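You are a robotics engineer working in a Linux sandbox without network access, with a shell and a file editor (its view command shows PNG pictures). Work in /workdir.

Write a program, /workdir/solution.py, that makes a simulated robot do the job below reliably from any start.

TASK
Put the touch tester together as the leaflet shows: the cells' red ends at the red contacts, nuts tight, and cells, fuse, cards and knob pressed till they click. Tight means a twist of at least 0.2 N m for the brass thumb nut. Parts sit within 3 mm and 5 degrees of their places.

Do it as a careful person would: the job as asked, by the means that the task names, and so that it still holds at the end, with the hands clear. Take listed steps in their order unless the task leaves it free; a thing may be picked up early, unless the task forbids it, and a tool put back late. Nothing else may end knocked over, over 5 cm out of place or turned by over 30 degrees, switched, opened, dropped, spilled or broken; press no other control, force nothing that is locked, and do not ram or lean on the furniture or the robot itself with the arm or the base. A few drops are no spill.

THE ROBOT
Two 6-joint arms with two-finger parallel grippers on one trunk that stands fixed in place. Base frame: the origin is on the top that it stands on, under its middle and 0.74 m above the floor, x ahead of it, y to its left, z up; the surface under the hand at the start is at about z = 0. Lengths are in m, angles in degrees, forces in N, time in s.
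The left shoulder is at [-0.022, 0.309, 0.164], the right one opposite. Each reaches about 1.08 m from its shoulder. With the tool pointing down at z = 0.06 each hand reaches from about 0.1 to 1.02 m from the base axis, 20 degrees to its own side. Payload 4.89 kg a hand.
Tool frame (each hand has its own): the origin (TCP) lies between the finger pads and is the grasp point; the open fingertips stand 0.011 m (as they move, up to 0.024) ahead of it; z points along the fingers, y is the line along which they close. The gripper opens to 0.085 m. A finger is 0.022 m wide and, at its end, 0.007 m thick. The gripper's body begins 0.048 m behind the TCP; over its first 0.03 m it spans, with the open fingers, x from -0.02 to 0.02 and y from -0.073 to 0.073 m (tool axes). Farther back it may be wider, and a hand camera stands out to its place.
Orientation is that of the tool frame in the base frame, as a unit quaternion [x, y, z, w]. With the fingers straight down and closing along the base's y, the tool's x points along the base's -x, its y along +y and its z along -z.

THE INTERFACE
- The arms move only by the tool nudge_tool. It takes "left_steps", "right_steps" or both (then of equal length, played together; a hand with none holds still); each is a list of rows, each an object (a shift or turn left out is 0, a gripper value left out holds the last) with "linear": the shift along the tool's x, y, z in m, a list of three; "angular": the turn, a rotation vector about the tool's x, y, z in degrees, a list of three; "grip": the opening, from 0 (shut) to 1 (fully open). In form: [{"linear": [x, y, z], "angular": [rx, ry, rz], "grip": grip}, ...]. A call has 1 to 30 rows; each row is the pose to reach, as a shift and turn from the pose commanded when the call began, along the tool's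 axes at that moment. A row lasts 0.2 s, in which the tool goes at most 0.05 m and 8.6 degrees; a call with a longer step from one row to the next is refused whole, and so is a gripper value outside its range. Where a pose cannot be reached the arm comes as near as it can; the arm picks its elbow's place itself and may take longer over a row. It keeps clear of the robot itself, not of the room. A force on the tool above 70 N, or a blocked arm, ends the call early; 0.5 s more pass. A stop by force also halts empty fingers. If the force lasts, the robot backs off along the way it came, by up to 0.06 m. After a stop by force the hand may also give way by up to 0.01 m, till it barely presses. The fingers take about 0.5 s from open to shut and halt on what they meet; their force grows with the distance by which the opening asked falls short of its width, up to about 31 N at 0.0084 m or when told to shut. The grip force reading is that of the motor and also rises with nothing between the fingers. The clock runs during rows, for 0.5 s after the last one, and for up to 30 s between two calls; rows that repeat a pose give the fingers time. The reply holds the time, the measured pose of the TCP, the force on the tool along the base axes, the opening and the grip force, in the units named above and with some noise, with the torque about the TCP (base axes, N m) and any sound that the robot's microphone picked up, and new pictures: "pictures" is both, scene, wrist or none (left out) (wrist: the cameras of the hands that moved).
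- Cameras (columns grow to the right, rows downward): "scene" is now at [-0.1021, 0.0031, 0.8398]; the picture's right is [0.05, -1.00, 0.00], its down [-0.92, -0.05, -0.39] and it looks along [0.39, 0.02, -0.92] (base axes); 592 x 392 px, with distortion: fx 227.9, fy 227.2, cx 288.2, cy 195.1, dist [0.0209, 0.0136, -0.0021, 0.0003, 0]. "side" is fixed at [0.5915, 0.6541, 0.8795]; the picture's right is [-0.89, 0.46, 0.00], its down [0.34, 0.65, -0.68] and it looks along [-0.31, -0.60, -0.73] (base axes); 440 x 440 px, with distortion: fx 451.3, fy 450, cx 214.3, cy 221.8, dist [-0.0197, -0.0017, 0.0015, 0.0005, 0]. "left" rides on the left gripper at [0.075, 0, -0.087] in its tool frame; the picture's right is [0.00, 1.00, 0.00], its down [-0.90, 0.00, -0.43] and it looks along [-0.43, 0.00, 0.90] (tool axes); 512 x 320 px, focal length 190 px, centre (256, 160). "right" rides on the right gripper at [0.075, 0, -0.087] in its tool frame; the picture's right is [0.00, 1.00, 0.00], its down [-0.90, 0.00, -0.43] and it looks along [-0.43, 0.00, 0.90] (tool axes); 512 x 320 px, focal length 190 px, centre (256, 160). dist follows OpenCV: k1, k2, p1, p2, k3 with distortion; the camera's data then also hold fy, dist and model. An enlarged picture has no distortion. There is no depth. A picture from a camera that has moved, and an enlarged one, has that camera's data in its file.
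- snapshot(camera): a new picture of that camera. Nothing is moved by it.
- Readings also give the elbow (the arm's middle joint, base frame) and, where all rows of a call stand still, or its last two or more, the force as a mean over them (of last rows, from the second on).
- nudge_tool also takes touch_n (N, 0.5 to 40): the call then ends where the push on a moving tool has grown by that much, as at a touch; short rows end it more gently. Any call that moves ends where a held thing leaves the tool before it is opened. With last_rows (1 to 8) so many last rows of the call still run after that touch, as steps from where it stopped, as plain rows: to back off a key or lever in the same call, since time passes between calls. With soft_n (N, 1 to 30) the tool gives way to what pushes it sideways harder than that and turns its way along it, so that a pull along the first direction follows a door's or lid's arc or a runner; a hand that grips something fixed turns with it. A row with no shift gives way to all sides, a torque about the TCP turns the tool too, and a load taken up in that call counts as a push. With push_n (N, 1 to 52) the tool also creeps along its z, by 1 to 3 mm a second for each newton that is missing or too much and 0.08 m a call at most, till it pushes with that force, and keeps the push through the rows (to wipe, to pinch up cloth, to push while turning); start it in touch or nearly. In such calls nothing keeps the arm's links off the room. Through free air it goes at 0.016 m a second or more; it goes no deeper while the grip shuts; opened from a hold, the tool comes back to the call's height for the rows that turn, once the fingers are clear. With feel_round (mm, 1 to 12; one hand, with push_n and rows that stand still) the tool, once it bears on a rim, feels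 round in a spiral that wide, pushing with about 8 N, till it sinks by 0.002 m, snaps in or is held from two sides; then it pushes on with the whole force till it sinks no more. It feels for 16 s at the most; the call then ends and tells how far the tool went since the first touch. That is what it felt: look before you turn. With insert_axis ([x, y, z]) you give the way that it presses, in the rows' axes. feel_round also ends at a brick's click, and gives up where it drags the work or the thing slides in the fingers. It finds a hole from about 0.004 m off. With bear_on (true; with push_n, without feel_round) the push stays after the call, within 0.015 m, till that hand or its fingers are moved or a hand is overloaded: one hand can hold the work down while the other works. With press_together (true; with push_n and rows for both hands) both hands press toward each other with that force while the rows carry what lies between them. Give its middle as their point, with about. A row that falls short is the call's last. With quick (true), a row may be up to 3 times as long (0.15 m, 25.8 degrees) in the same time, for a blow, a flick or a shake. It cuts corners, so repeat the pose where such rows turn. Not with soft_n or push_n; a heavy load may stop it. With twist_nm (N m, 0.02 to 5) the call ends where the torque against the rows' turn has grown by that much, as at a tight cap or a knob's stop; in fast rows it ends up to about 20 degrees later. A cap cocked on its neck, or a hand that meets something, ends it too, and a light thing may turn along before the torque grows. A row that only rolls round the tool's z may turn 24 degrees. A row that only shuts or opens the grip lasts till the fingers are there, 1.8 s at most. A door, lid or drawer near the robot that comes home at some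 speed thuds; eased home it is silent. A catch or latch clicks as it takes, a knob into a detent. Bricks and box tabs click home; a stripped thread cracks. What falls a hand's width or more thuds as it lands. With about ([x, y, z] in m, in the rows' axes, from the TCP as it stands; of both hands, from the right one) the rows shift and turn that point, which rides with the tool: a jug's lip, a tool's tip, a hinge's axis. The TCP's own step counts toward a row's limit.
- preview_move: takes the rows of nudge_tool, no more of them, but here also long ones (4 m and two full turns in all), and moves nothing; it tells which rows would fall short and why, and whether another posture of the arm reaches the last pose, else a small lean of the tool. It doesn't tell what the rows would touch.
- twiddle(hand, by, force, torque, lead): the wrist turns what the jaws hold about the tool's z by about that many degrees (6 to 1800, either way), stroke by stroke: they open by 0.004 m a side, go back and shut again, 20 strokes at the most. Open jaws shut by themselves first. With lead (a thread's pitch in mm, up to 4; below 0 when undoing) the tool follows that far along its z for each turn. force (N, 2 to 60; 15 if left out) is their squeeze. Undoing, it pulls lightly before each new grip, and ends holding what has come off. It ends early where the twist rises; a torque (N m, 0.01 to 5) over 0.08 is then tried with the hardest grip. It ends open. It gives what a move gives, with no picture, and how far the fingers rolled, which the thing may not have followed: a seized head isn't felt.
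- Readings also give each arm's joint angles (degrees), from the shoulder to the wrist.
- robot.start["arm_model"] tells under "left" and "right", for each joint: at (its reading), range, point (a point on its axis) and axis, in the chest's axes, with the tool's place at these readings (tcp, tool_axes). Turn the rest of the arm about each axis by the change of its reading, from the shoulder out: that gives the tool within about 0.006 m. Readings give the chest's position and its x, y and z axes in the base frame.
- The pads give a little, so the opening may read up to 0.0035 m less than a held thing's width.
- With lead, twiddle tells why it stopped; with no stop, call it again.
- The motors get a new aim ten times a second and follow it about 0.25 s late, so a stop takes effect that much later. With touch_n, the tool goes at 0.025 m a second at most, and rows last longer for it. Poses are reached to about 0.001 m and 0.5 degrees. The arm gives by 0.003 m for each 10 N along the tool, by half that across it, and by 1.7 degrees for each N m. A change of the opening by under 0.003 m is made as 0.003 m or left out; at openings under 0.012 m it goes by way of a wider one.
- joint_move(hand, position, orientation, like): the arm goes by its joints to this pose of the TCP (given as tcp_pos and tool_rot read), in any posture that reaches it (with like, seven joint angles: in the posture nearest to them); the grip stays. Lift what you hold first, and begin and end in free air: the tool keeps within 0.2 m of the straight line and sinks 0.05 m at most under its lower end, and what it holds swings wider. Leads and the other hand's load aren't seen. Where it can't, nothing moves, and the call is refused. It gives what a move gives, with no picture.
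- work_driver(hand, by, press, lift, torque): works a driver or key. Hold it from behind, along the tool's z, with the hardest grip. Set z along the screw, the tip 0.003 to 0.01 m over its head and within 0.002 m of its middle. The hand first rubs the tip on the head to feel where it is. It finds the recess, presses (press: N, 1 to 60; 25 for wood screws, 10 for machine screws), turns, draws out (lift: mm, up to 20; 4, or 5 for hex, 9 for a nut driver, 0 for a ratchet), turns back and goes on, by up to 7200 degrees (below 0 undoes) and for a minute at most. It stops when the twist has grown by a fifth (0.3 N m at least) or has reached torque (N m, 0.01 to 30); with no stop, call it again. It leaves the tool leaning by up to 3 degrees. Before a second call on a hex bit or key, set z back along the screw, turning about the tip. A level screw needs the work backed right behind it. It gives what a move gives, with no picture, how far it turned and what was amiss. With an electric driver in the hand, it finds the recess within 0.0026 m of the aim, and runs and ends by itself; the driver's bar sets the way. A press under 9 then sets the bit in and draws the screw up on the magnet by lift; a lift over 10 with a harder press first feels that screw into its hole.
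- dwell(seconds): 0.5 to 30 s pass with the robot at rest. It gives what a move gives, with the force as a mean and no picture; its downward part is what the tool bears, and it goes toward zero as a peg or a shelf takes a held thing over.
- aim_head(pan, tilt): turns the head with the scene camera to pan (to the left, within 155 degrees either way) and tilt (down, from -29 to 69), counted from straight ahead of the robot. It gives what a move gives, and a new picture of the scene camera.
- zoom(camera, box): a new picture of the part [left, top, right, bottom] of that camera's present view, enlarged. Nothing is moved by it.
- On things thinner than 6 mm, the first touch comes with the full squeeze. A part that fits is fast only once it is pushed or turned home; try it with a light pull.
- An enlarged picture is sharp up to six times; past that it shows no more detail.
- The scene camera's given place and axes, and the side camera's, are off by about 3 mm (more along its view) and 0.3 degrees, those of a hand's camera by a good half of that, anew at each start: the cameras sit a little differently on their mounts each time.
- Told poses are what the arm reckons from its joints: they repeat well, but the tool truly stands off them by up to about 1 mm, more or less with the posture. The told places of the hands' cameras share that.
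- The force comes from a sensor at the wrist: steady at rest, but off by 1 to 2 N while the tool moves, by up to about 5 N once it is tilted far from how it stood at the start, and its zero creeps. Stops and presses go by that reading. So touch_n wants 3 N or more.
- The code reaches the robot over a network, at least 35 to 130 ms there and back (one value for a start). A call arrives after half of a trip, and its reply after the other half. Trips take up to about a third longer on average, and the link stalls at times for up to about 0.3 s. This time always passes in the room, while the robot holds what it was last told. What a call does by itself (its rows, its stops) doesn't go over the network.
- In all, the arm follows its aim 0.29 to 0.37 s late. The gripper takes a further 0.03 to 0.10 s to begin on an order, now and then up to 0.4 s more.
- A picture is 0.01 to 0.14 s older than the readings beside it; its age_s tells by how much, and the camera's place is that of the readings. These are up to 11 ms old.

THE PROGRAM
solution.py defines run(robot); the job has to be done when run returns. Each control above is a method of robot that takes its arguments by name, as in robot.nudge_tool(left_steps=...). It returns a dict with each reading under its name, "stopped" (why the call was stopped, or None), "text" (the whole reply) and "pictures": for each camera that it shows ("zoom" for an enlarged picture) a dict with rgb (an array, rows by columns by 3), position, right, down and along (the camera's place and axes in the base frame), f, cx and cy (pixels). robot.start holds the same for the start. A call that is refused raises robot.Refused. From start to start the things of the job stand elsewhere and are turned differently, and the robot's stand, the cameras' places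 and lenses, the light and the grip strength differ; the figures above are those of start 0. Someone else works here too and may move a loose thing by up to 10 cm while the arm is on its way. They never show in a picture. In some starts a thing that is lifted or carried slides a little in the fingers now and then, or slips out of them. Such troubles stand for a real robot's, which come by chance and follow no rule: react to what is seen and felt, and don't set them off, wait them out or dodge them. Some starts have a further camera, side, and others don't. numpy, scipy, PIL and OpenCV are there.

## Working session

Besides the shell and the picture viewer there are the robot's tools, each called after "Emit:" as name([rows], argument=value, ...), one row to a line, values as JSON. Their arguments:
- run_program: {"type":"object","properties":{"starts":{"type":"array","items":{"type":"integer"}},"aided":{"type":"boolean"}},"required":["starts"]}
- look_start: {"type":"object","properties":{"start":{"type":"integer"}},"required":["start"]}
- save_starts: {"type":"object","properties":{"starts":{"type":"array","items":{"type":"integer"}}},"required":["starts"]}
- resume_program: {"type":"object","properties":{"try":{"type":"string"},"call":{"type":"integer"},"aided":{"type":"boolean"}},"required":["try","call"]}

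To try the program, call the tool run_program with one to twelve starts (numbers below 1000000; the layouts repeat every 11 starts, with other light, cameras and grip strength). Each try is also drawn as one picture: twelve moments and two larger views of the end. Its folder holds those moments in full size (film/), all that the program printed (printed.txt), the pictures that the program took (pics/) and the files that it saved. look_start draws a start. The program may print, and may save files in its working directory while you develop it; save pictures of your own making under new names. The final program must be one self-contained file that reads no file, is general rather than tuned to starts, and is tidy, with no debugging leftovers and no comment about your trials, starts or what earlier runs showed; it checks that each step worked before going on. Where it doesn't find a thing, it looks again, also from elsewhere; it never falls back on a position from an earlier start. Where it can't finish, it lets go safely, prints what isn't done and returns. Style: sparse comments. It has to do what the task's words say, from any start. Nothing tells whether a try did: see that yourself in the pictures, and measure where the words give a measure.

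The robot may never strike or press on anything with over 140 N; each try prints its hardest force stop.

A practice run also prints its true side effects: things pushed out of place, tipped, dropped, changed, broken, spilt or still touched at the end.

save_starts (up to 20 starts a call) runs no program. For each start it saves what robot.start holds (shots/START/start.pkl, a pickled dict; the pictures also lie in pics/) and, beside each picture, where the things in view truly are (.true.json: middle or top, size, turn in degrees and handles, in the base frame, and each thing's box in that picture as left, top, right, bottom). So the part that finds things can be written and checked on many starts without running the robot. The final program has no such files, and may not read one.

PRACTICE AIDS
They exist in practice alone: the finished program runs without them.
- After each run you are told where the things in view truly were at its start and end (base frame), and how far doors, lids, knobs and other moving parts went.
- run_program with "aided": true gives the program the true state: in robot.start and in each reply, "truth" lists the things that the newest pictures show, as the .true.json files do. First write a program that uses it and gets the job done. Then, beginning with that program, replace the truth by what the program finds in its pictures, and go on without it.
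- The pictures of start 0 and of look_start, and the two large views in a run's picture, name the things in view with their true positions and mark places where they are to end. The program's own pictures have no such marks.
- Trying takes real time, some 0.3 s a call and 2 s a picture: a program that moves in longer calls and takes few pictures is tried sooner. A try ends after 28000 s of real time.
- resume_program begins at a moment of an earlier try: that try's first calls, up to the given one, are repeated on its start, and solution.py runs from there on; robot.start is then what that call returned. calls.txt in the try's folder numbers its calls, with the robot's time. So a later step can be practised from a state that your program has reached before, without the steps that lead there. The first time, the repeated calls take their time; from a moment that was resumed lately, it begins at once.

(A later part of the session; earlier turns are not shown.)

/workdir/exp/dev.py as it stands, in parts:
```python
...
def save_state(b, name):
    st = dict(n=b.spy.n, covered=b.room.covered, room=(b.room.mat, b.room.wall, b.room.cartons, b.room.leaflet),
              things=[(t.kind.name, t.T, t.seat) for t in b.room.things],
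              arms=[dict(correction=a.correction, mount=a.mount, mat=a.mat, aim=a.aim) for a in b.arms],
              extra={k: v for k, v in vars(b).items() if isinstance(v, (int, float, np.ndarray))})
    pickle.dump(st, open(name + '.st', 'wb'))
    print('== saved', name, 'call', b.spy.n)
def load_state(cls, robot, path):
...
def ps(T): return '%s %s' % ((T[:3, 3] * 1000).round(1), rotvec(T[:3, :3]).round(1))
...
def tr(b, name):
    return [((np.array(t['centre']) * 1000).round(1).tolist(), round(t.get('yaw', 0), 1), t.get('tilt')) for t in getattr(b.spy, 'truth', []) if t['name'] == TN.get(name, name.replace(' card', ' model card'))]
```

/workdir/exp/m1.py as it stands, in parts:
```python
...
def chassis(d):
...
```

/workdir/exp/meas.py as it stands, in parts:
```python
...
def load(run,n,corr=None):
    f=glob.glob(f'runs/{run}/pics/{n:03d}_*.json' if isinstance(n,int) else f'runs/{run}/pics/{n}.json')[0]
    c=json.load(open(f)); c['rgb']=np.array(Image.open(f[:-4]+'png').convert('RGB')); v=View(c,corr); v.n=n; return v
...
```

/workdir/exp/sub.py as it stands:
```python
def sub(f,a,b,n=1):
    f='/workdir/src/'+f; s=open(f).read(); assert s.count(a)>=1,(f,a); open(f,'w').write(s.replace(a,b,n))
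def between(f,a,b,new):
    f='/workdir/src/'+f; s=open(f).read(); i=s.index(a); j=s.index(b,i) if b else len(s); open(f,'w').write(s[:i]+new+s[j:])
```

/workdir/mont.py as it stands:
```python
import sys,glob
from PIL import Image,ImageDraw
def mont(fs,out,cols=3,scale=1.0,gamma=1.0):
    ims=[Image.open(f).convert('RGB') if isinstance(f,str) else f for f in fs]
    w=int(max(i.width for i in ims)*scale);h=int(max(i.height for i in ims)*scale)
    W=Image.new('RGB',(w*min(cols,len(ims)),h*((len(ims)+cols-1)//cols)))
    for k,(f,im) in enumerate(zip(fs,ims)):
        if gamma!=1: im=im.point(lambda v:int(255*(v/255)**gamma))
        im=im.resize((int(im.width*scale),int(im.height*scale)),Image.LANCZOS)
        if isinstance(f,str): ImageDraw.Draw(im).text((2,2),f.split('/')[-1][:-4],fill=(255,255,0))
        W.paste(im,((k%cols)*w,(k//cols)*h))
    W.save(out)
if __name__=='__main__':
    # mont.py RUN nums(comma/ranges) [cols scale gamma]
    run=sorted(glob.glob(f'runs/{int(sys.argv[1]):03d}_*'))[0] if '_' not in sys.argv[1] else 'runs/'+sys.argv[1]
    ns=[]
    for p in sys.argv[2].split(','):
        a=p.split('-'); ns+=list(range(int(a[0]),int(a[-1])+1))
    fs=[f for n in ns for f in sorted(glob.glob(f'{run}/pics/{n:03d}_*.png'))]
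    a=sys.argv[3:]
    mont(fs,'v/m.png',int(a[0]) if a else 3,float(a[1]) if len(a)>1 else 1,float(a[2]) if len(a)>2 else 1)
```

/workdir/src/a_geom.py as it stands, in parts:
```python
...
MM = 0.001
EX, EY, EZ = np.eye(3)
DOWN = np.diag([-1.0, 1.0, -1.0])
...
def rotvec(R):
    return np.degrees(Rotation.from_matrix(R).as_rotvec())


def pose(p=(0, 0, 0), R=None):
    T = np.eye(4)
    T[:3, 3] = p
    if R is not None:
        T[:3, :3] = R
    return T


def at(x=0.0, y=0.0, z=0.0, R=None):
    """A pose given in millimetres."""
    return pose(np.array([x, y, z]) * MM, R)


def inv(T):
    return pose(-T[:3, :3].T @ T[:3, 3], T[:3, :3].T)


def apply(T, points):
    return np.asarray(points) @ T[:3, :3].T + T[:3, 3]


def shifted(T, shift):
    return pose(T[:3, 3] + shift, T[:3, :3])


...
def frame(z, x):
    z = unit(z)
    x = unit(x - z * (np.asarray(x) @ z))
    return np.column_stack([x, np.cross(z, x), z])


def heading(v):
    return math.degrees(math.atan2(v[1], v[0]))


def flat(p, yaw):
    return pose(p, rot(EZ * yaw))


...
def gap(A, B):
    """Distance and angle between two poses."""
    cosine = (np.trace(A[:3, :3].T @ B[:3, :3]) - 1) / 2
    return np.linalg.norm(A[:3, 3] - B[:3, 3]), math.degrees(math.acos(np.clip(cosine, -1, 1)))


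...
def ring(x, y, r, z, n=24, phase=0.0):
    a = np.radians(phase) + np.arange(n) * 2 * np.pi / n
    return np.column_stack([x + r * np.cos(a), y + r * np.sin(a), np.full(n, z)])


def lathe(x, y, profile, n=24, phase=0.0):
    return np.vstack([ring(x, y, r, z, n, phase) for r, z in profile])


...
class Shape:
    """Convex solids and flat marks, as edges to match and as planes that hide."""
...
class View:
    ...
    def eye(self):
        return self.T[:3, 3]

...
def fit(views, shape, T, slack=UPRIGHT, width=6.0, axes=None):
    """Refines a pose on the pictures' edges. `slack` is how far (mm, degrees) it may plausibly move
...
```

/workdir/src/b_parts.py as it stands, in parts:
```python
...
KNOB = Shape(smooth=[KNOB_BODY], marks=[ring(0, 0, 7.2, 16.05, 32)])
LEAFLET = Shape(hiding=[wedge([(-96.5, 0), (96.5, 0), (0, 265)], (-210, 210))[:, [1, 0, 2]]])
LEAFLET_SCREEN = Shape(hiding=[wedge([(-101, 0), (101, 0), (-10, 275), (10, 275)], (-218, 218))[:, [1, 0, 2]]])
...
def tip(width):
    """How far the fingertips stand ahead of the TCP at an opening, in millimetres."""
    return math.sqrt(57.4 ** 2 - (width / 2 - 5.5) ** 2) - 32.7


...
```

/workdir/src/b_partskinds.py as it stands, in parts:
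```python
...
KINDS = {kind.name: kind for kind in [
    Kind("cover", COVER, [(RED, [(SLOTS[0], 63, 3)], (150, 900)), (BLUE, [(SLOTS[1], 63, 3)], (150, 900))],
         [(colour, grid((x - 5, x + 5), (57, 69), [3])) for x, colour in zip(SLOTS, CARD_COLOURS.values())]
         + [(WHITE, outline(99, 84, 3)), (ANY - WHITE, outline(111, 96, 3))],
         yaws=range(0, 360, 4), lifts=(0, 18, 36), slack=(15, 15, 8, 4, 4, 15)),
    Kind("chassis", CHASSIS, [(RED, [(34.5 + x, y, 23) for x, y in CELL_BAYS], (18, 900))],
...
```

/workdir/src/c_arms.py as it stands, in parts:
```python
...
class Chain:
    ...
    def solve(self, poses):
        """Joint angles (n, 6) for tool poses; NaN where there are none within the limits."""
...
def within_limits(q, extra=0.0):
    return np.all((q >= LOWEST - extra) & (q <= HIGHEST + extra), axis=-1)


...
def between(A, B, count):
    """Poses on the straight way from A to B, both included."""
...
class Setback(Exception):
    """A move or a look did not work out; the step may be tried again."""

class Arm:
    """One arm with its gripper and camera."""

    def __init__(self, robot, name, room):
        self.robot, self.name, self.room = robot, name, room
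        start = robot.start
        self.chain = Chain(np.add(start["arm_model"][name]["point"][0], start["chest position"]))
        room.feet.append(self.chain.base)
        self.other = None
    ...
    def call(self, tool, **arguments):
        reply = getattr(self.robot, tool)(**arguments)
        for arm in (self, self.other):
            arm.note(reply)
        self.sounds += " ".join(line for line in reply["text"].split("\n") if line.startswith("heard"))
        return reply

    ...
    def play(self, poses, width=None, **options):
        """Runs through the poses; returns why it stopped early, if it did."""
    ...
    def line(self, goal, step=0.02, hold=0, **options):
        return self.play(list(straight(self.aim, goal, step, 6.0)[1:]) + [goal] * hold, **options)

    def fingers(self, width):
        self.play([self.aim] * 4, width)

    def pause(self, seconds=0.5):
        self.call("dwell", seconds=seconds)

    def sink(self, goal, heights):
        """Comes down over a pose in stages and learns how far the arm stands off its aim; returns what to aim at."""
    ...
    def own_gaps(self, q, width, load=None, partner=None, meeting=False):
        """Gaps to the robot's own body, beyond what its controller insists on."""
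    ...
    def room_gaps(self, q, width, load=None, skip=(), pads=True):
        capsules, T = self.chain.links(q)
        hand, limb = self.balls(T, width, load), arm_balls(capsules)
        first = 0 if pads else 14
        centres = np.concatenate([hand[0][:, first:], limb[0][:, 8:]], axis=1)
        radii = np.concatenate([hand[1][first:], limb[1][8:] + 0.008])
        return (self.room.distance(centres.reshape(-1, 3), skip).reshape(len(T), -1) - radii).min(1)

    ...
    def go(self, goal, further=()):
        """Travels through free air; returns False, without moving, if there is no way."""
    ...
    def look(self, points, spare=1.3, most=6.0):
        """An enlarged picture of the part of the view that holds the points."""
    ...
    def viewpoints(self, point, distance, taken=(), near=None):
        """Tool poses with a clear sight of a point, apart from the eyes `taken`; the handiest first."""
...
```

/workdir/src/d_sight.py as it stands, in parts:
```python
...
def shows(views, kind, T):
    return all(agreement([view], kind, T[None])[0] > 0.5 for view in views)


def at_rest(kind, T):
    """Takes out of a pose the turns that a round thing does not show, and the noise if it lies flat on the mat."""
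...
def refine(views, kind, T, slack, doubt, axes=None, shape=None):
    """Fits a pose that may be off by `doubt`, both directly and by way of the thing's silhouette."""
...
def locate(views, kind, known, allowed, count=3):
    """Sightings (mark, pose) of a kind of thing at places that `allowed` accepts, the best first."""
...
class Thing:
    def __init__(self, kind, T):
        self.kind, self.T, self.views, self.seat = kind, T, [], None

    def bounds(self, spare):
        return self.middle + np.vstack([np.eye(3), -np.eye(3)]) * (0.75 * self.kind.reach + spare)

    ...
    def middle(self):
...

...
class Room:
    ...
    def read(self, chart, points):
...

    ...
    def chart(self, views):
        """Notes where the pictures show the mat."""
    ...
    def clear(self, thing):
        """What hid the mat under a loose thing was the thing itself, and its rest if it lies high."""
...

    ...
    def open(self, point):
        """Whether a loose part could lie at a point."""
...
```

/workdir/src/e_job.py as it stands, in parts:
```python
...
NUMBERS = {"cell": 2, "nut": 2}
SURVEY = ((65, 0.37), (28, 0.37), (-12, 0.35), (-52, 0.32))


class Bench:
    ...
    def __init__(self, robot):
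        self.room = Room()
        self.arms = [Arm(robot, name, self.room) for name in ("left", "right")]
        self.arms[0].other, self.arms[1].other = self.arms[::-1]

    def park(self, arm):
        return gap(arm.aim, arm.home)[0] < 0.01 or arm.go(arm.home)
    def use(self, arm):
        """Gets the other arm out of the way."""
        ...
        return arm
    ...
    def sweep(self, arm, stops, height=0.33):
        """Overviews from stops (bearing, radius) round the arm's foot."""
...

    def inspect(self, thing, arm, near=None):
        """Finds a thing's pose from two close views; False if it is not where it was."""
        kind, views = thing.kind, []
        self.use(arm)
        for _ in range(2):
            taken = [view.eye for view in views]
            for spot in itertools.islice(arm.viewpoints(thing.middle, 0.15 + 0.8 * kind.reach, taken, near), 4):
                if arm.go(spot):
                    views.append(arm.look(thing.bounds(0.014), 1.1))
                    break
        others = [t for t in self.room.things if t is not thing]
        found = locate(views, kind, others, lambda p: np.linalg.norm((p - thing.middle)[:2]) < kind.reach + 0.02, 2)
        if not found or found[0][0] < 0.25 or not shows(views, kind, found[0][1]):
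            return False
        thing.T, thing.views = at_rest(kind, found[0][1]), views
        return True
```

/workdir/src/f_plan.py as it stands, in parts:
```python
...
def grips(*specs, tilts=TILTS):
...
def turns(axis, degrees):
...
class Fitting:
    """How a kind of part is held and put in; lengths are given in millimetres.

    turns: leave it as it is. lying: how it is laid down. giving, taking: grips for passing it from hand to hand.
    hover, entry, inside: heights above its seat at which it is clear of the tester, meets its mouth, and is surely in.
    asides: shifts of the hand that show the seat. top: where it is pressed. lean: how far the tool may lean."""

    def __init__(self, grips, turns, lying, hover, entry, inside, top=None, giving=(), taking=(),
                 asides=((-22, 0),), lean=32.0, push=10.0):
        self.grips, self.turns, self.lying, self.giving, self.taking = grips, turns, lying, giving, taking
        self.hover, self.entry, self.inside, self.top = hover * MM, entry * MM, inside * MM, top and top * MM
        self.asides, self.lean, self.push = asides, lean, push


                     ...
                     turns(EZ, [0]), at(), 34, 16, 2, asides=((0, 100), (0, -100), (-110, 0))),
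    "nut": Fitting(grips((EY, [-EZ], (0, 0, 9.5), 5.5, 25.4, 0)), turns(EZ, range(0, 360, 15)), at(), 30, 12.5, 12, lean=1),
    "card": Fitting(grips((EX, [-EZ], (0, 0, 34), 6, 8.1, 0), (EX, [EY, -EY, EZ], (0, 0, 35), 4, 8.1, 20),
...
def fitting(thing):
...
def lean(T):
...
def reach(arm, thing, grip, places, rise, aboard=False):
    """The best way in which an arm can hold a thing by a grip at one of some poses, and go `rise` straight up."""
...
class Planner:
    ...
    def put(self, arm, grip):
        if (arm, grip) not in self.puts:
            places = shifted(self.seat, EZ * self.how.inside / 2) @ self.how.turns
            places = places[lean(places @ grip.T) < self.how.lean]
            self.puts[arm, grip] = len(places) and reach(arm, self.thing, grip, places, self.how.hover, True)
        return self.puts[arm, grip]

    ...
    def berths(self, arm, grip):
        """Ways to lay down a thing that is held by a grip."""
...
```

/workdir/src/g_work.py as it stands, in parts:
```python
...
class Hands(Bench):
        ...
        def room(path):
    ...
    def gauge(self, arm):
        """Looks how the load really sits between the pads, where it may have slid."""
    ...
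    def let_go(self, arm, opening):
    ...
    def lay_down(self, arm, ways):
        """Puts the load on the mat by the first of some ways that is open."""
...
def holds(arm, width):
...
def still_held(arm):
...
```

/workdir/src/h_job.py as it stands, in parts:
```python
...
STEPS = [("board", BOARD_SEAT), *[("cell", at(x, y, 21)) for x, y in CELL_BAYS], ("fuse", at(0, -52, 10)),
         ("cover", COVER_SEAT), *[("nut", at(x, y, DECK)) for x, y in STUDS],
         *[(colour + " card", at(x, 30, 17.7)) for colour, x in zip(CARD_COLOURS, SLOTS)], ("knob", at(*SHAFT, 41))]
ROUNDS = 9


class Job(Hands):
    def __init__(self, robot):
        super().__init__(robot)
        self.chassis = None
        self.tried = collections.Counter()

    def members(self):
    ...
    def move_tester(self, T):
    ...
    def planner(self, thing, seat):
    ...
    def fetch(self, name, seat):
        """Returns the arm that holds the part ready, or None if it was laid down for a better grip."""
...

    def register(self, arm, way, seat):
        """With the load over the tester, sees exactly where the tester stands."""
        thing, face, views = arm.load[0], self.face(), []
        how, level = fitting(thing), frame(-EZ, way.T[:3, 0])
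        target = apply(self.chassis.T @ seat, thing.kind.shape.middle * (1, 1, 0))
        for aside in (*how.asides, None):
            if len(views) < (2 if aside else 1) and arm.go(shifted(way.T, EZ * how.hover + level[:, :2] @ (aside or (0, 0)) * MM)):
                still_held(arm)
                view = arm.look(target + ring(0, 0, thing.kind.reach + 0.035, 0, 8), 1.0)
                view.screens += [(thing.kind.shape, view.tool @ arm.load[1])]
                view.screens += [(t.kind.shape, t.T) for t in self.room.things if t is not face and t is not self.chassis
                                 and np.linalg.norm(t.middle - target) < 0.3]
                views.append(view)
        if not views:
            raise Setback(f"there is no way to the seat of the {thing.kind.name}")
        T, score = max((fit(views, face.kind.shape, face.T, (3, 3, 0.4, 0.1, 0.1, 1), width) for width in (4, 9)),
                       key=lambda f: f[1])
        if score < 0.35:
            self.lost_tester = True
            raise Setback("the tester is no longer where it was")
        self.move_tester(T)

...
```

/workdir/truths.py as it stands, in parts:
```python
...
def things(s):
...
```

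```bash
cd /workdir
python - <<'E'
exec(open('exp/sub.py').read())
sub('f_plan.py',"at(), 30, 12.5, 12, lean=1)","at(), 30, 12.5, 8.5)")
sub('f_plan.py',"""asides=((-22, 0),), lean=32.0, push=10.0):""","""asides=((-22, 0),), push=10.0):""")
sub('f_plan.py',"self.asides, self.lean, self.push = asides, lean, push","self.asides, self.push = asides, push")
sub('f_plan.py',"top: where it is pressed. lean: how far the tool may lean.","top: where it is pressed. push: the force that leads it in.")
sub('f_plan.py',"< self.how.lean]","< 32]")
sub('d_sight.py',"self.kind, self.T, self.views, self.seat = kind, T, [], None","self.kind, self.T = kind, T\n        self.seat, self.clicked, self.doubts = None, False, 0")
between('e_job.py','    def inspect(self',None,'''    def close_views(self, arm, point, distance, shoot, near=None):
        """Two pictures of a place from different sides."""
        views = []
        self.use(arm)
        for _ in range(2):
            spots = arm.viewpoints(point, distance, [view.eye for view in views], near)
            if any(arm.go(spot) for spot in itertools.islice(spots, 4)):
                views.append(shoot())
        return views

    def inspect(self, thing, arm, near=None):
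        """Finds a thing's pose from close by; False if it is not where it was."""
        kind = thing.kind
        views = self.close_views(arm, thing.middle, 0.15 + 0.8 * kind.reach, lambda: arm.look(thing.bounds(0.014), 1.1), near)
        found = locate(views, kind, self.others(thing), lambda p: math.dist(p[:2], thing.middle[:2]) < kind.reach + 0.02, 2)
        if not found or found[0][0] < 0.25 or not shows(views, kind, found[0][1]):
            return False
        thing.T = at_rest(kind, found[0][1])
        return True

    def others(self, thing):
        return [t for t in self.room.things if t is not thing]

    def nearer(self, point):
        """The arms with empty hands, the one nearer to a point first."""
        return sorted((arm for arm in self.arms if not arm.load), key=lambda arm: math.dist(arm.chain.base, point))

    def searches(self, near):
        """Sets of pictures that look ever farther for a thing last seen near a point."""
        for arm in self.nearer(near)[:1] if near is not None else ():
            yield self.close_views(arm, near * (1, 1, 0), 0.28, arm.overview)
        for stops, height in ((SURVEY, 0.33), (SEARCH, 0.27)):
            yield [view for arm in self.arms if not arm.load for view in self.sweep(arm, stops, height)]

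    def search(self, kind, near, known):
        """Looks for a thing that is missing, and returns its rough pose."""
        def possible(point):
            return self.room.open(point) and sum(name == kind.name and math.dist(p[:2], point[:2]) < 0.015
                                                 for name, p in self.refuted) < 2

        for views in self.searches(near):
            self.room.chart(views)
            for mark, T in locate(views, kind, known, possible, 4)[:1]:
                if mark > 0.15:
                    return at_rest(kind, T)
        raise Impasse(f"the {kind.name} cannot be found")

    def find(self, name):
        """A loose thing of a kind with its exact pose, and the arm that saw it."""
        kind, near = KINDS[name], self.last_seen.pop(name, None)
        for _ in range(5):
            loose = [t for t in self.room.things if t.kind is kind and t.seat is None]
            if not loose:
                loose = [Thing(kind, self.search(kind, near, self.room.things))]
                self.room.things += loose
                self.room.clear(loose[0])
            thing = min(loose, key=lambda t: t.doubts)
            for arm in self.nearer(thing.middle)[:1 + any(n == name for n, _ in self.refuted)]:
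                if self.inspect(thing, arm):
                    return thing, arm
            self.room.things.remove(thing)
            self.refuted.append((name, near := thing.middle))
        raise Setback(f"the {name} cannot be made out")
''')
sub('e_job.py',"""        self.arms[0].other, self.arms[1].other = self.arms[::-1]
""","""        self.arms[0].other, self.arms[1].other = self.arms[::-1]
        self.refuted, self.last_seen = [], {}
""")
sub('e_job.py',"""(-52, 0.32))
""","""(-52, 0.32))
SEARCH = ((92, 0.33), (72, 0.45), (46, 0.33), (8, 0.3), (-32, 0.3), (-75, 0.28))
""")
sub('c_arms.py','''class Arm:''','''class Impasse(Exception):
    """The job cannot be finished."""


class Arm:''')
between('h_job.py','    def register(self',None,'''    def behold(self, arm, target, radius):
        """A picture of a place on the tester, with everything that may hide it as a screen."""
        view = arm.look(target + ring(0, 0, radius, 0, 8), 1.0)
        view.screens += [(t.kind.shape, t.T) for t in self.room.things
                         if t not in (self.face(), self.chassis) and math.dist(t.middle, target) < 0.3]
        if arm.load:
            view.screens.append((arm.load[0].kind.shape, view.tool @ arm.load[1]))
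        return view

    def register(self, views):
        """Sees exactly where the tester stands."""
        face = self.face()
        T, score = max((fit(views, face.kind.shape, face.T, (3, 3, 0.4, 0.1, 0.1, 1), width) for width in (4, 9)),
                       key=lambda f: f[1])
        if score < 0.35:
            self.unsure = True
            raise Setback("the tester is no longer where it was")
        self.move_tester(T)

    def find_tester(self):
        face, rest = self.face(), [t for t in self.room.things if t not in self.members()]
        for _ in range(3):
            arm = self.nearer(face.middle)[0]
            views = self.close_views(arm, face.middle, 0.27, arm.overview)
            for mark, T in locate(views, face.kind, rest, lambda p: math.dist(p[:2], face.middle[:2]) < 0.25, 2)[:1]:
                if mark > 0.2:
                    self.move_tester(flat(T[:3, 3] * (1, 1, 0) + EZ * face.T[2, 3], heading(T[:3, 0])))
                    self.unsure = False
                    return
            self.move_tester(self.search(face.kind, None, rest))
        raise Impasse("the tester cannot be made out")

    def aim_at(self, arm, way, seat):
        """Brings the load over the tester and looks past it at its seat."""
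        thing, views = arm.load[0], []
        how, level = fitting(thing), frame(-EZ, way.T[:3, 0])
        target = apply(self.chassis.T @ seat, thing.kind.shape.middle * (1, 1, 0))
        for aside in (*how.asides, None):
            spot = shifted(way.T, EZ * how.hover + level[:, :2] @ (aside or (0, 0)) * MM)
            if len(views) < (2 if aside else 1) and arm.go(spot):
                still_held(arm)
                views.append(self.behold(arm, target, thing.kind.reach + 0.035))
        if not views:
            raise Setback(f"there is no way to the seat of the {thing.kind.name}")
        self.register(views)
        if thing.kind.name == "knob":
            T, score = fit(views, SHAFT_END, self.chassis.T @ seat, (1.5, 1.5, 0.2, 0, 0, 0), 5)
            return inv(self.chassis.T) @ T if score > 0.4 and gap(T, self.chassis.T @ seat)[0] < 2 * MM else seat
        return seat

    def insert(self, arm, place, feel):
        """Lowers the load into its seat; False if it came down on something else."""
        thing = arm.load[0]
        how = fitting(thing)
        if not arm.go(shifted(place @ inv(arm.load[1]), EZ * how.hover)):
            raise Setback(f"there is no way to the seat of the {thing.kind.name}")
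        arm.line(shifted(arm.aim, EZ * min(0.0, how.entry + 0.02 - how.hover)), 0.008, hold=1)
        self.gauge(arm)
        goal, arm.sounds = place @ inv(arm.load[1]), ""
        aim = arm.sink(goal, how.entry + np.array([0.014, 0.009, 0.004]))
        arm.line(shifted(aim, -EZ * 0.004), 0.0015, hold=1, touch_n=how.push)
        if feel and arm.T[2, 3] - goal[2, 3] > how.inside and holds(arm, arm.grasp.width):
            arm.play([arm.aim] * 4, push_n=how.push + 2, feel_round=3, insert_axis=(-arm.aim[2, :3]).tolist())
        still_held(arm)
        if arm.T[2, 3] - goal[2, 3] > how.inside:
            arm.line(shifted(arm.aim, EZ * (goal[2, 3] + how.hover - arm.aim[2, 3])), 0.006)
            return False
        return True

    def deliver(self, arm, seat):
        """Puts the load into its seat and lets go, or else lays it down again."""
        thing = arm.load[0]
        self.use(arm)
        for attempt in range(3):
            way = self.planner(thing, seat).put(arm, arm.grasp)
            if not way:
                break
            turn = pose(R=(inv(self.chassis.T @ seat) @ way.part)[:3, :3])
            exact = self.aim_at(arm, way, seat)
            if self.insert(arm, self.chassis.T @ exact @ turn, attempt > 0):
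                self.let_go(arm, way.opening)
                thing.seat, thing.T, thing.clicked = seat, self.chassis.T @ exact, "snap" in arm.sounds
                arm.line(shifted(arm.aim, EZ * 0.035), 0.008)
                self.worker = arm
                return thing
        self.lay_down(arm, self.planner(thing, seat).berths(arm, arm.grasp))
        raise Setback(f"the {thing.kind.name} would not go into its seat")

    def observe(self, arm, thing):
        """How far a part stands from its seat, as a pose in the seat's frame; it is given up as loose if it is not there."""
        kind = thing.kind
        view = self.behold(arm, thing.middle, kind.reach + 0.035)
        view.screens = [(shape, T) for shape, T in view.screens if T is not thing.T]
        if thing is not self.face():
            with_part = copy.copy(view)
            with_part.screens = view.screens + [(kind.shape, thing.T)]
            self.register([with_part])
            view.screens.append((self.face().kind.shape, self.face().T))
        seat = self.chassis.T @ thing.seat
        T, score = max((refine([view], kind, shifted(seat, EZ * z), (0.6, 0.6, 5, 2, 2, 5 if kind.name == "nut" else 2), 1.5 * MM)
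                        for z in (0.0, fitting(thing).inside * 0.7)), key=lambda f: f[1])
        if score < 0.25 or not shows([view], kind, T):
            self.unseat(thing)
        return inv(seat) @ T

    def unseat(self, thing):
        self.room.things.remove(thing)
        self.last_seen[thing.kind.name] = thing.middle
        raise Setback(f"the {thing.kind.name} does not sit in its seat")

    def press(self, thing):
        """Presses a part home with shut fingers until it has clicked."""
        top = fitting(thing).top
        options = [(way.cost + grip.cost + 30 * (arm is not self.worker), arm, way.T)
                   for grip in grips((EY, [-EZ], (0, 0, top / MM + 2), 0, 0, 0), tilts=(0, 15, -15, 28))
                   for arm in self.arms if (way := reach(arm, thing, grip, thing.T @ turns(EZ, range(0, 360, 15)), 0.04, True))]
        for _, arm, T in sorted(options, key=lambda o: o[0])[:6]:
            goal = shifted(T, -EZ * 0.002)
            self.use(arm).fingers(0)
            if arm.go(shifted(goal, EZ * 0.04), [goal]):
                break
        else:
            raise Setback(f"there is no way to press the {thing.kind.name}")
        self.worker, arm.sounds = arm, ""
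        self.observe(arm, thing)
        goal = shifted(goal, (thing.middle - apply(self.chassis.T @ thing.seat, thing.kind.shape.middle)) * 0)
        aim = arm.sink(goal, (0.028, 0.02))
        for firm in (False, True, True):
            arm.line(shifted(aim, -EZ * 0.016), 0.002, touch_n=40)
            if firm:
                arm.play([arm.aim] * 12, push_n=52)
            thing.clicked |= "snap" in arm.sounds
            arm.line(shifted(aim, EZ * (arm.T[2, 3] - goal[2, 3] + 0.005)), 0.005)
            arm.line(shifted(aim, -EZ * 0.006), 0.001, touch_n=4)
            height = arm.T[2, 3] - goal[2, 3]
            if thing.clicked and height < 1.8 * MM:
                break
        arm.line(shifted(aim, EZ * 0.04), 0.008)
        self.height = height
        if height > 2.5 * MM:
            raise Setback(f"the {thing.kind.name} has not clicked home")

    def sweeps(self, thing):
        """Arms, upright tool poses on a nut's axis and the degrees that they can roll from there, the best first."""
        centre = apply(self.chassis.T @ thing.seat, (0, 0, (4 + tip(25.4)) * MM))
        poses = pose(centre, DOWN) @ turns(EZ, range(0, 360, 15))
        options = []
        for arm in self.arms:
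            q = arm.chain.solve(poses)
            if np.isfinite(q).all():
                gaps = np.minimum(arm.own_gaps(q, 40, None, arm.other.at_home) + 0.004,
                                  arm.room_gaps(q, 40, skip=self.members(), pads=False) - 0.008)
                gaps[~within_limits(q)] = -1
                for start, stroke in itertools.product(range(24), (10, 6, 3)):
                    window = np.arange(start - 3, start + stroke + 3) % 24
                    if gaps[window].min() > 0 and np.abs(np.diff(q[window, 5])).max() < 20:
                        worth = stroke + 100 * min(gaps[window].min(), 0.03) + 3 * (arm is self.worker)
                        options.append((worth - 0.002 * abs(q[window, 5].mean()), arm, poses[start], 15 * stroke))
        return [option[1:] for option in sorted(options, key=lambda o: -o[0])]

    def tighten(self, thing):
        """Runs a nut down its stud and tightens it."""
        for arm, start, stroke in self.sweeps(thing)[:8]:
            self.use(arm).fingers(36)
            if arm.go(shifted(start, EZ * 0.035), [start]):
                break
        else:
            raise Setback("there is no room to turn the nut")
        self.worker, start, tight = arm, inv(self.chassis.T) @ start, 0
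        for _ in range(12 + 2400 // stroke * (stroke < 150)):
            height = self.observe(arm, thing)[2, 3]
            if tight >= 2:
                break
            goal = shifted(self.chassis.T @ start, EZ * np.clip(height, 0, 0.007))
            arm.line(arm.sink(goal, (0.025, 0.018)), 0.004, hold=1, touch_n=6)
            text = arm.call("twiddle", hand=arm.name, by=900 if stroke == 150 else stroke, torque=TWIST, lead=1.0)["text"]
            tight += "rose to the torque" in text
            arm.aim = arm.T.copy()
            arm.line(shifted(arm.aim, EZ * 0.03), 0.008)
            back = rotvec(self.chassis.T[:3, :3] @ start[:3, :3] @ arm.aim[:3, :3].T)[2]
            over = shifted(self.chassis.T @ start, EZ * 0.035)
            arm.play([over @ flat(EZ * 0, a) for a in np.linspace((back + 90) % 360 - 90, 0, 30)], 36)
        self.height = height
        if tight < 2 or height > 2 * MM:
            raise Setback("the nut has not come tight on the cover")

    def finish(self, thing):
        if fitting(thing).top:
            self.press(thing)
        elif thing.kind.name == "nut":
            self.tighten(thing)
        distance, degrees = gap(self.observe(self.worker, thing), np.eye(4))
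        self.offset = distance, degrees

    def recover(self):
        """Notes what has left the fingers."""
        for arm in self.arms:
            arm.pause()
            if arm.load and not holds(arm, arm.grasp.width):
                thing, held = arm.load
                self.last_seen[thing.kind.name] = apply(arm.T @ held, thing.kind.shape.middle)
                arm.load = None

    def install(self, name, seat):
        self.tried.clear()
        for _ in range(ROUNDS):
            try:
                if self.unsure:
                    self.find_tester()
                thing = next((t for t in self.room.things if t.seat is seat), None)
                if thing is None:
                    arm = next((a for a in self.arms if a.load), None) or self.fetch(name, seat)
                    thing = arm and self.deliver(arm, seat)
                if thing:
                    return self.finish(thing)
            except Setback as setback:
                print(f"Trying again: {setback}.")
                self.recover()
        raise Impasse(f"the {name} could not be fitted")
''')
sub('h_job.py',"        self.chassis = None\n","        self.chassis = self.worker = None\n        self.unsure = False\n")
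sub('h_job.py',"ROUNDS = 9\n","ROUNDS = 9\nTWIST = 0.3\n")
sub('b_parts.py',"LEAFLET = Shape","SHAFT_END = Shape(smooth=[lathe(0, 0, [(2.95, -3), (2.95, 9.2), (1.9, 10.8)], 16)], marks=[ring(0, 0, 1.9, 10.8, 16)])\nLEAFLET = Shape")
E
cat > exp/trace.py <<'E'

def rel(arm, goal): return '%s F %s' % (((arm.T[:3, 3] - goal[:3, 3]) * 1000).round(1), np.round(arm.force, 1))
def wrap(cls, name, after):
    f = getattr(cls, name)
    def g(self, *a, **k):
        pre = self.face().T.copy() if name == 'register' else None
        r = f(self, *a, **k); s = after(self, r, *a, **({'pre': pre} if pre is not None else {}))
        if s: print(s)
        return r
    setattr(cls, name, g)
def err(b, t):
    c = [np.array(x[0]) for x in tr(b, t.kind.name)]
    return min(((t.middle * 1000 - x).round(1) for x in c), key=np.linalg.norm) if c else '?'
def _sink(self, r, goal, h): self.goal = goal
wrap(Arm, 'sink', _sink)
wrap(Job, 'inspect', lambda b, r, t, arm, *a: f' [{b.spy.n}] inspect {t.kind.name} {arm.name} {r} {ps(t.T)} err {err(b, t)}')
wrap(Job, 'search', lambda b, r, kind, *a: f' [{b.spy.n}] search {kind.name} {ps(r)}')
def _gauge(b, r, arm):
    t = arm.load[0]; t.T = arm.T @ arm.load[1]; c = apply(arm.load[1], arm.grasp.centre) - apply(inv(arm.grasp.T), arm.grasp.centre)
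    return f' [{b.spy.n}] gauge {r:.2f} slide {(c * 1000).round(1)} {rotvec((arm.load[1] @ arm.grasp.T)[:3, :3]).round(1)} err {err(b, t)}'
wrap(Job, 'gauge', _gauge)
wrap(Job, 'take', lambda b, r, arm, t, grip, way: f' [{b.spy.n}] took {arm.name} w{grip.width}/{arm.width:.1f} lean {lean(way.T):.0f} c{way.cost:.0f}')
wrap(Job, 'lay_down', lambda b, r, arm, w: f' [{b.spy.n}] laid down at {(arm.T[:2, 3] * 1000).round()}')
wrap(Job, 'pass_on', lambda b, r, arm, g: f' [{b.spy.n}] passed w{arm.other.width:.1f}')
wrap(Job, 'register', lambda b, r, v, pre: gap(pre, b.face().T)[0] > 0.0009 and f' [{b.spy.n}] unit moved {ps(inv(pre) @ b.face().T)}')
wrap(Job, 'insert', lambda b, r, arm, place, feel: f' [{b.spy.n}] insert {r} feel {feel} {rel(arm, arm.goal)} {arm.sounds}')
wrap(Job, 'press', lambda b, r, t: f' [{b.spy.n}] pressed {b.worker.name} h {b.height * 1000:.1f} clicked {t.clicked}')
wrap(Job, 'observe', lambda b, r, arm, t: f' [{b.spy.n}] observe {ps(r)}')
def state(robot, path):
    b = load_state(Job, robot, path); b.chassis = [t for t in b.room.things if t.kind.name == 'chassis'][0]
    for t in b.room.things:
        if t.seat is not None: t.seat = min((s for n, s in STEPS if n == t.kind.name), key=lambda s: np.abs(s - t.seat).sum())
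    return b
def steps(b, ks):
    for k in ks:
        print('##', k, STEPS[k][0]); b.install(*STEPS[k]); save_state(b, 's%d' % (k + 1))
E
sed -i 's/for k, v in vars(b).items() if isinstance(v, (int, float, np.ndarray))/for k, v in vars(b).items() if isinstance(v, (int, float))/' exp/dev.py
cat > exp/e14.py <<'E'
def run(robot):
    b = state(robot, '/workdir/runs/023_start12/s4.st'); b.spy.echo = True
    steps(b, range(5, 12))
E
./build.sh exp/dev.py exp/trace.py exp/e14.py
```

```text
2141 solution.py
```

Emit:
resume_program(try="023_start12", call=290, aided=true)

```text
start 12: the program crashed; ended at 2634 s after 1512 calls; force stops 0; side effects: none; picture: runs/026_start12/film.png
truly, at the start (base frame, m): touch tester chassis middle [0.218, 0.006, 0.026], turned -18.0 degrees; main board middle [0.04, -0.215, 0.028], turned -3.0 degrees; tester cover middle [0.219, 0.249, 0.014], turned -88.0 degrees; cell middle [0.288, -0.458, 0.009], turned -126.0 degrees; cell middle [0.345, -0.406, 0.009], turned 40.0 degrees; fuse middle [0.362, -0.248, 0.003], turned 127.0 degrees; brass thumb nut middle [0.289, 0.418, 0.007], turned -91.0 degrees; brass thumb nut middle [0.24, 0.515, 0.007], turned -4.0 degrees; round knob middle [0.349, 0.426, 0.008], turned -157.0 degrees; red model card middle [0.247, -0.183, 0.026], turned -87.0 degrees; blue model card middle [0.252, -0.279, 0.026], turned -87.0 degrees; yellow model card middle [0.25, -0.247, 0.026], turned -87.0 degrees; white model card middle [0.246, -0.152, 0.026], turned -87.0 degrees; tester leaflet middle [0.514, 0.011, 0.133], turned -104.0 degrees; sealed cragfil carton middle [0.567, -0.435, 0.052], turned -93.0 degrees; sealed cragfil carton middle [0.573, -0.56, 0.052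], turned -88.0 degrees
truly, at the end (base frame, m): touch tester chassis middle [0.216, 0.006, 0.026], turned -19.0 degrees; main board middle [0.226, 0.035, 0.034], turned -19.0 degrees; tester cover middle [0.216, 0.005, 0.05], turned -19.0 degrees; brass thumb nut middle [0.293, -0.041, 0.046], turned 173.0 degrees; brass thumb nut middle [0.127, 0.016, 0.046], turned -127.0 degrees; round knob middle [0.349, 0.426, 0.008], turned -157.0 degrees; red model card middle [0.178, 0.051, 0.041], turned -19.0 degrees; blue model card middle [0.205, 0.042, 0.041], turned -19.0 degrees; yellow model card middle [0.231, 0.033, 0.041], turned -19.0 degrees; white model card middle [0.258, 0.024, 0.041], turned -19.0 degrees; tester leaflet middle [0.514, 0.011, 0.133], turned -104.0 degrees; sealed ampelvo carton middle [0.561, 0.31, 0.051], turned -92.0 degrees; slotted card holder middle [0.249, -0.215, 0.009], turned -87.0 degrees; sealed cragfil carton middle [0.573, -0.56, 0.052], turned -88.0 degrees; sealed cragfil carton middle [0.567, -0.435, 0.052], turned -93.0 degrees; sealed cragfil carton middle [0.571, -0.305, 0.052], turned -89.0 degrees
te card [509.1 343.    4.1] [-126.5    1.7  126.5]
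 [1620] inspect white card left False [509.1 343.    4.1] [-126.5    1.7  126.5] err [230.1 319.5 -36.9]
 [1622] inspect white card right False [509.1 343.    4.1] [-126.5    1.7  126.5] err [230.1 319.5 -36.9]
 [1634] search white card [469.3 348.   42.1] [-180.    -0.3   -0. ]
 [1637] inspect white card left False [469.3 348.   42.1] [-180.    -0.3   -0. ] err [211.3 324.  -20. ]
 [1643] inspect white card right False [469.3 348.   42.1] [-180.    -0.3   -0. ] err [211.3 324.  -20. ]
Trying again: the white card cannot be made out.
 [1699] search white card [449.9 127.   42.1] [-174.5   44.     0. ]
 [1707] inspect white card left False [449.9 127.   42.1] [-174.5   44.     0. ] err [191.9 103.  -20. ]
 [1715] inspect white card right False [449.9 127.   42.1] [-174.5   44.     0. ] err [191.9 103.  -20. ]
 [1730] search white card [450.4 130.7  42.1] [ 22.3 178.6  -0. ]
 [1737] inspect white card left False [450.4 130.7  42.1] [ 22.3 178.6  -0. ] err [192.4 106.7 -20. ]
 [1745] inspect white card right False [450.4 130.7  42.1] [ 22.3 178.6  -0. ] err [192.4 106.7 -20. ]
 [1760] search white card [466.1  37.    4.1] [-120.8   13.   120.8]
 [1764] inspect white card left True [465.7  38.1   4. ] [-119.7   14.9  119.7] err [187.3  19.2 -37. ]
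Trying again: the white card cannot be gripped where it lies.
 [1773] inspect white card left False [465.7  38.1   4. ] [-119.7   14.9  119.7] err [187.3  19.2 -37. ]
 [1778] inspect white card right False [465.7  38.1   4. ] [-119.7   14.9  119.7] err [187.3  19.2 -37. ]
 [1793] search white card [439.2 108.6  19.4] [ 89.2 -14.8  -6.9]
 [1800] inspect white card left True [479.9  92.5   4.6] [-130.8   17.   109.3] err [201.8  73.6 -40.1]
Trying again: the white card cannot be gripped where it lies.
Traceback (most recent call last):
  File "solution.py", line 2141, in run
    steps(b, range(5, 12))
    ~~~~~^^^^^^^^^^^^^^^^^
  File "solution.py", line 2138, in steps
    print('##', k, STEPS[k][0]); b.install(*STEPS[k]); save_state(b, 's%d' % (k + 1))
                                 ~~~~~~~~~^^^^^^^^^^^
  File "solution.py", line 2053, in install
    raise Impasse(f"the {name} could not be fitted")
<run_path>.Impasse: the white card could not be fitted
```

```bash
cd /workdir && head -105 runs/026_start12/printed.txt | cut -c1-150 | sed 's/the twist at the wrist rose to the torque asked for/TORQUE/'
```

```text
## 5 nut
 [297] inspect nut left True [241.6 516.3   0. ] [ 0.  -0.  -4.1] err [1.6 1.3 0. ]
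 [306] took left w25.4/24.7 lean 20 c13
 [309] unit moved [-0.9 -0.3  0. ] [0.  0.  0.2]
 [313] gauge 0.80 slide [ 0.3 -0.   0.4] [-0.2  0.2  0.1] err [ 0.4 -1.4  0.4]
 [317] insert True feel False [ 0.2 -0.   5.4] F [ 0.   0.1 -0.3] 
 [323] unit moved [ 0.7 -0.8  0. ] [ 0. -0.  0.]
 [323] observe [-0.1  0.6  6. ] [-0.7  0.4 -0.4]
  [327] twiddle | fingers rolled: 900.0 / strokes: 6
 [330] observe [-0.2  0.5  3.6] [-0.8  0.4  2.2]
  [334] twiddle | fingers rolled: 900.0 / strokes: 6
 [337] observe [-0.3  0.6  1.2] [-0.6  0.7  2.8]
  [341] twiddle | fingers rolled: 334.0 / strokes: 4 / stopped: TORQUE
 [344] observe [-0.3  0.7  0.2] [-0.1  0.8 -2.5]
  [348] twiddle | fingers rolled: 20.0 / strokes: 2 / stopped: TORQUE
 [351] observe [-0.4  0.6  0.3] [-0.1  0.9 -2.6]
 [352] observe [-0.3  0.6  0.2] [-0.2  0.8 -3. ]
== saved s6 call 352
## 6 nut
 [358] inspect nut left True [290.1 419.1   0. ] [ 0.  -0.  -0.8] err [1.1 1.1 0. ]
preview: right hand would fall short: row 27 (row 27: the arm would meet the robot's body; short by 0.004 m and 0.0 degrees; no clear posture reaches 
preview: right hand would fall short: row 27, 28 (row 27: the arm would meet the robot's body; short by 0.005 m and 0.0 degrees; no clear posture reac
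 [369] inspect nut right True [288.9 417.7   0. ] [-0.   0.  -0.8] err [-0.1 -0.3  0. ]
 [378] took right w25.4/25.5 lean 0 c6
  [380] nudge_tool | heard: thud / stopped in row 5 (right hand): the held thing left the tool; the commanded pose is now the measured one
Trying again: the right arm was stopped on its way: stopped in row 5 (right hand): the held thing left the tool; the commanded pose is now the measure
 [396] search nut [301.2 406.7   0. ] [ 0.  -0.   5.5]
 [402] inspect nut left True [301.4 407.    0. ] [ 0.   0.  -2.9] err [1.4 1.  0. ]
 [410] inspect nut right True [300.2 406.3   0. ] [-0.  -0.  -2.9] err [0.2 0.3 0. ]
 [419] took right w25.4/25.5 lean 0 c1
 [422] unit moved [-0.5  1.  -0.1] [0. 0. 0.]
 [426] gauge 0.80 slide [1.3 0.  0. ] [-0.1  0.3 -0.1] err [0.6 0.  0. ]
 [430] insert True feel False [ 0.1 -0.   5.7] F [0.2 1.4 0.4] 
 [436] observe [0.1 0.2 6.5] [-1.  -0.3  0.3]
  [440] twiddle | fingers rolled: 900.0 / strokes: 6
 [443] observe [0.  0.3 3.9] [-0.7 -0.3 -0.9]
  [447] twiddle | fingers rolled: 900.0 / strokes: 6
 [450] observe [0.1 0.1 1.6] [-1.  -0.1 -2.1]
  [454] twiddle | fingers rolled: 391.0 / strokes: 5 / stopped: TORQUE
 [457] observe [0.1 0.2 0.6] [-0.9 -0.2 -2.8]
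  [461] twiddle | fingers rolled: 8.0 / strokes: 2 / stopped: TORQUE
 [464] observe [0.1 0.2 0.7] [-1.  -0.1 -3. ]
 [465] observe [0.  0.2 0.7] [-1.  -0.1 -2.6]
== saved s7 call 465
## 7 red card
 [471] inspect red card right True [ 247.3 -182.5    5.1] [ -0.6  -0.4 -87.4] err [0.3 0.8 0.1]
 [480] took right w8.1/8.1 lean 1 c9
 [487] gauge 0.71 slide [-0.1 -0.   0.1] [-0.  -0.6  0.1] err [0.7 0.3 0.2]
  [491] nudge_tool | heard: snap
 [491] insert True feel False [0.  0.2 1.9] F [1.1 1.  1.3] heard: snap
 [497] observe [-0.   0.   3.4] [-0.  -0.4  0. ]
 [503] pressed right h 1.2 clicked True
 [504] observe [0.1 0.1 3.3] [ 0.2 -0.4 -0. ]
== saved s8 call 504
## 8 blue card
 [510] inspect blue card right True [ 251.8 -279.6    5.7] [ -1.7  -1.8 -87.3] err [-0.2  0.2  0.7]
 [519] took right w8.1/8.1 lean 10 c10
 [526] gauge 0.73 slide [-0.4 -0.   0.2] [-0.1 -0.4  0.1] err [ 0.2 -0.  -0.3]
  [530] nudge_tool | heard: snap
 [530] insert True feel False [0.3 0.3 1.9] F [-0.2  1.3  0.2] heard: snap
 [536] observe [0.  0.3 2.9] [ 0.1 -0.6 -0.3]
 [542] pressed right h 1.4 clicked True
 [543] observe [-0.4  0.1  3.1] [ 0.1 -0.2 -0.2]
== saved s9 call 543
## 9 yellow card
 [549] inspect yellow card right True [ 250.3 -246.8    5.3] [ -0.6  -0.9 -87.4] err [0.2 0.6 0.3]
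 [558] took right w8.1/8.1 lean 1 c10
 [565] gauge 0.78 slide [-0.   0.   0.4] [-0.1 -0.2  0. ] err [0.  0.3 0.4]
  [569] nudge_tool | heard: snap
 [569] insert True feel False [-0.1  0.3  2. ] F [1.1 1.3 1.1] heard: snap
 [575] observe [-0.4  0.1  3.8] [-0.2 -0.5 -0.3]
 [581] pressed right h 1.2 clicked True
 [582] observe [-0.5  0.2  3.9] [-0.  -0.2 -0.3]
== saved s10 call 582
## 10 white card
 [588] inspect white card right True [ 245.8 -151.2    5.4] [ 0.8 -0.7 92.7] err [-0.2  0.5  0.5]
 [597] took right w8.1/8.1 lean 1 c2
 [606] gauge 0.70 slide [ 0.4 -0.  -0.1] [ 0.2 -0.3  0. ] err [-0.  -0.2  0.1]
  [610] nudge_tool | heard: snap
 [610] insert True feel False [0.2 0.5 2.4] F [1.1 0.9 1.4] heard: snap
Trying again: the white card does not sit in its seat.
 [687] search white card [456.   11.2  18.7] [-125.5   17.5  114.4]
 [698] inspect white card left False [456.   11.2  18.7] [-125.5   17.5  114.4] err [177.8  -7.4 -24.3]
 [710] search white card [471.8  57.    4.1] [-122.8    9.2  122.8]
 [717] inspect white card left False [471.8  57.    4.1] [-122.8    9.2  122.8] err [193.   36.1 -36.9]
 [726] inspect white card right False [471.8  57.    4.1] [-122.8    9.2  122.8] err [193.   36.1 -36.9]
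 [743] search white card [480.8  92.6   4.1] [-123.1    8.7  123.1]
 [750] inspect white card left False [480.8  92.6   4.1] [-123.1    8.7  123.1] err [202.   71.5 -36.9]
 [757] inspect white card right False [480.8  92.6   4.1] [-123.1    8.7  123.1] err [202.   71.5 -36.9]
 [772] search white card [502.8 340.7  19.2] [-128.7    2.1  124.5]
 [772] inspect white card left False [502.8 340.7  19.2] [-128.7    2.1  124.5] err [223.8 317.3 -22.5]
 [774] inspect white card right False [502.8 340.7  19.2] [-128.7    2.1  124.5] err [223.8 317.3 -22.5]
 [786] search white card [506.3 349.7   8.8] [-127.1    1.3  126.1]
 [786] inspect white card left False [506.3 349.7   8.8] [-127.1    1.3  126.1] err [227.3 326.2 -32.4]
 [788] inspect white card right False [506.3 349.7   8.8] [-127.1    1.3  126.1] err [227.3 326.2 -32.4]
Trying again: the white card cannot be made out.
 [844] search white card [455.6  11.   19.3] [-124.9   13.7  114.9]
 [854] inspect white card left False [455.6  11.   19.3] [-124.9   13.7  114.9] err [177.2  -8.1 -23.4]
 [864] inspect white card right False [455.6  11.   19.3] [-124.9   13.7  114.9] err [177.2  -8.1 -23.4]
 [935] search white card [455.5  11.4  19.4] [-124.7   13.2  115.1]
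 [944] inspect white card left False [455.5  11.4  19.4] [-124.7   13.2  115.1] err [177.1  -7.8 -23.2]
 [953] inspect white card right False [455.5  11.4  19.4] [-124.7   13.2  115.1] err [177.1  -7.8 -23.2]
 [968] search white card [ 414.  -146.7   20.1] [-120.5   15.4  118.8]
 [976] inspect white card right False [ 414.  -146.7   20.1] [-120.5   15.4  118.8] err [ 135.6 -165.4  -21.2]
 [984] inspect white card left False [ 414.  -146.7   20.1] [-120.5   15.4  118.8] err [ 135.6 -165.4  -21.2]
```

```bash
cd /workdir && ls runs/026_start12/pics | grep png | awk -F_ '$1>=575 && $1<=700 {printf "%s ", $1}'; echo; sed -n '606,620p' runs/026_start12/calls.txt | tr '\n' ';'; du -sh runs
```

```text
576 580 590 597 600 603 607 616 620 630 637 640 643 647 657 662 673 681 682 683 684 687 688 689 690 693 694 695 696 699 700 
606 1116.5 s zoom;607 1117.9 s nudge_tool;608 1119.0 s nudge_tool;609 1120.1 s nudge_tool;610 1124.8 s nudge_tool;611 1126.6 s nudge_tool;612 1128.3 s nudge_tool;613 1130.1 s nudge_tool;614 1130.2 s preview_move;615 1131.5 s nudge_tool;616 1132.6 s nudge_tool;617 1132.7 s zoom;618 1134.0 s dwell;619 1135.1 s dwell;620 1135.2 s preview_move;1.3G	runs
```

```bash
cd /workdir && ls runs/026_start12/pics | grep png | wc -l;  ls runs/026_start12/pics | grep png | awk -F_ '$1>=600 && $1<=790 {printf "%s ", $1}'; grep zoom runs/026_start12/calls.txt | awk '$1>=570 && $1<=720 {printf "%s ", $1}'; df -h /workdir | tail -1
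```

```text
632
600 603 607 616 620 630 637 640 643 647 657 662 673 681 682 683 684 687 688 689 690 693 694 695 696 699 700 701 702 707 708 709 710 714 715 716 717 722 723 724 725 728 729 730 731 735 736 737 738 741 742 743 744 751 755 759 760 761 762 765 766 767 768 771 775 784 575 582 585 588 592 601 606 617 625 626 627 628 631 632 633 634 637 638 639 640 643 644 645 646 650 651 652 653 657 658 659 660 665 666 667 668 671 672 673 674 678 679 680 681 684 685 686 687 694 698 701 702 703 704 707 708 709 710 713 717 /dev/vda        252G  2.8G   79G   4% /
```

```bash
cd /workdir && python mont.py 26 637,640,657,662,673,751,755,771,775 3 0.85 1
```

```text
(no output)
```

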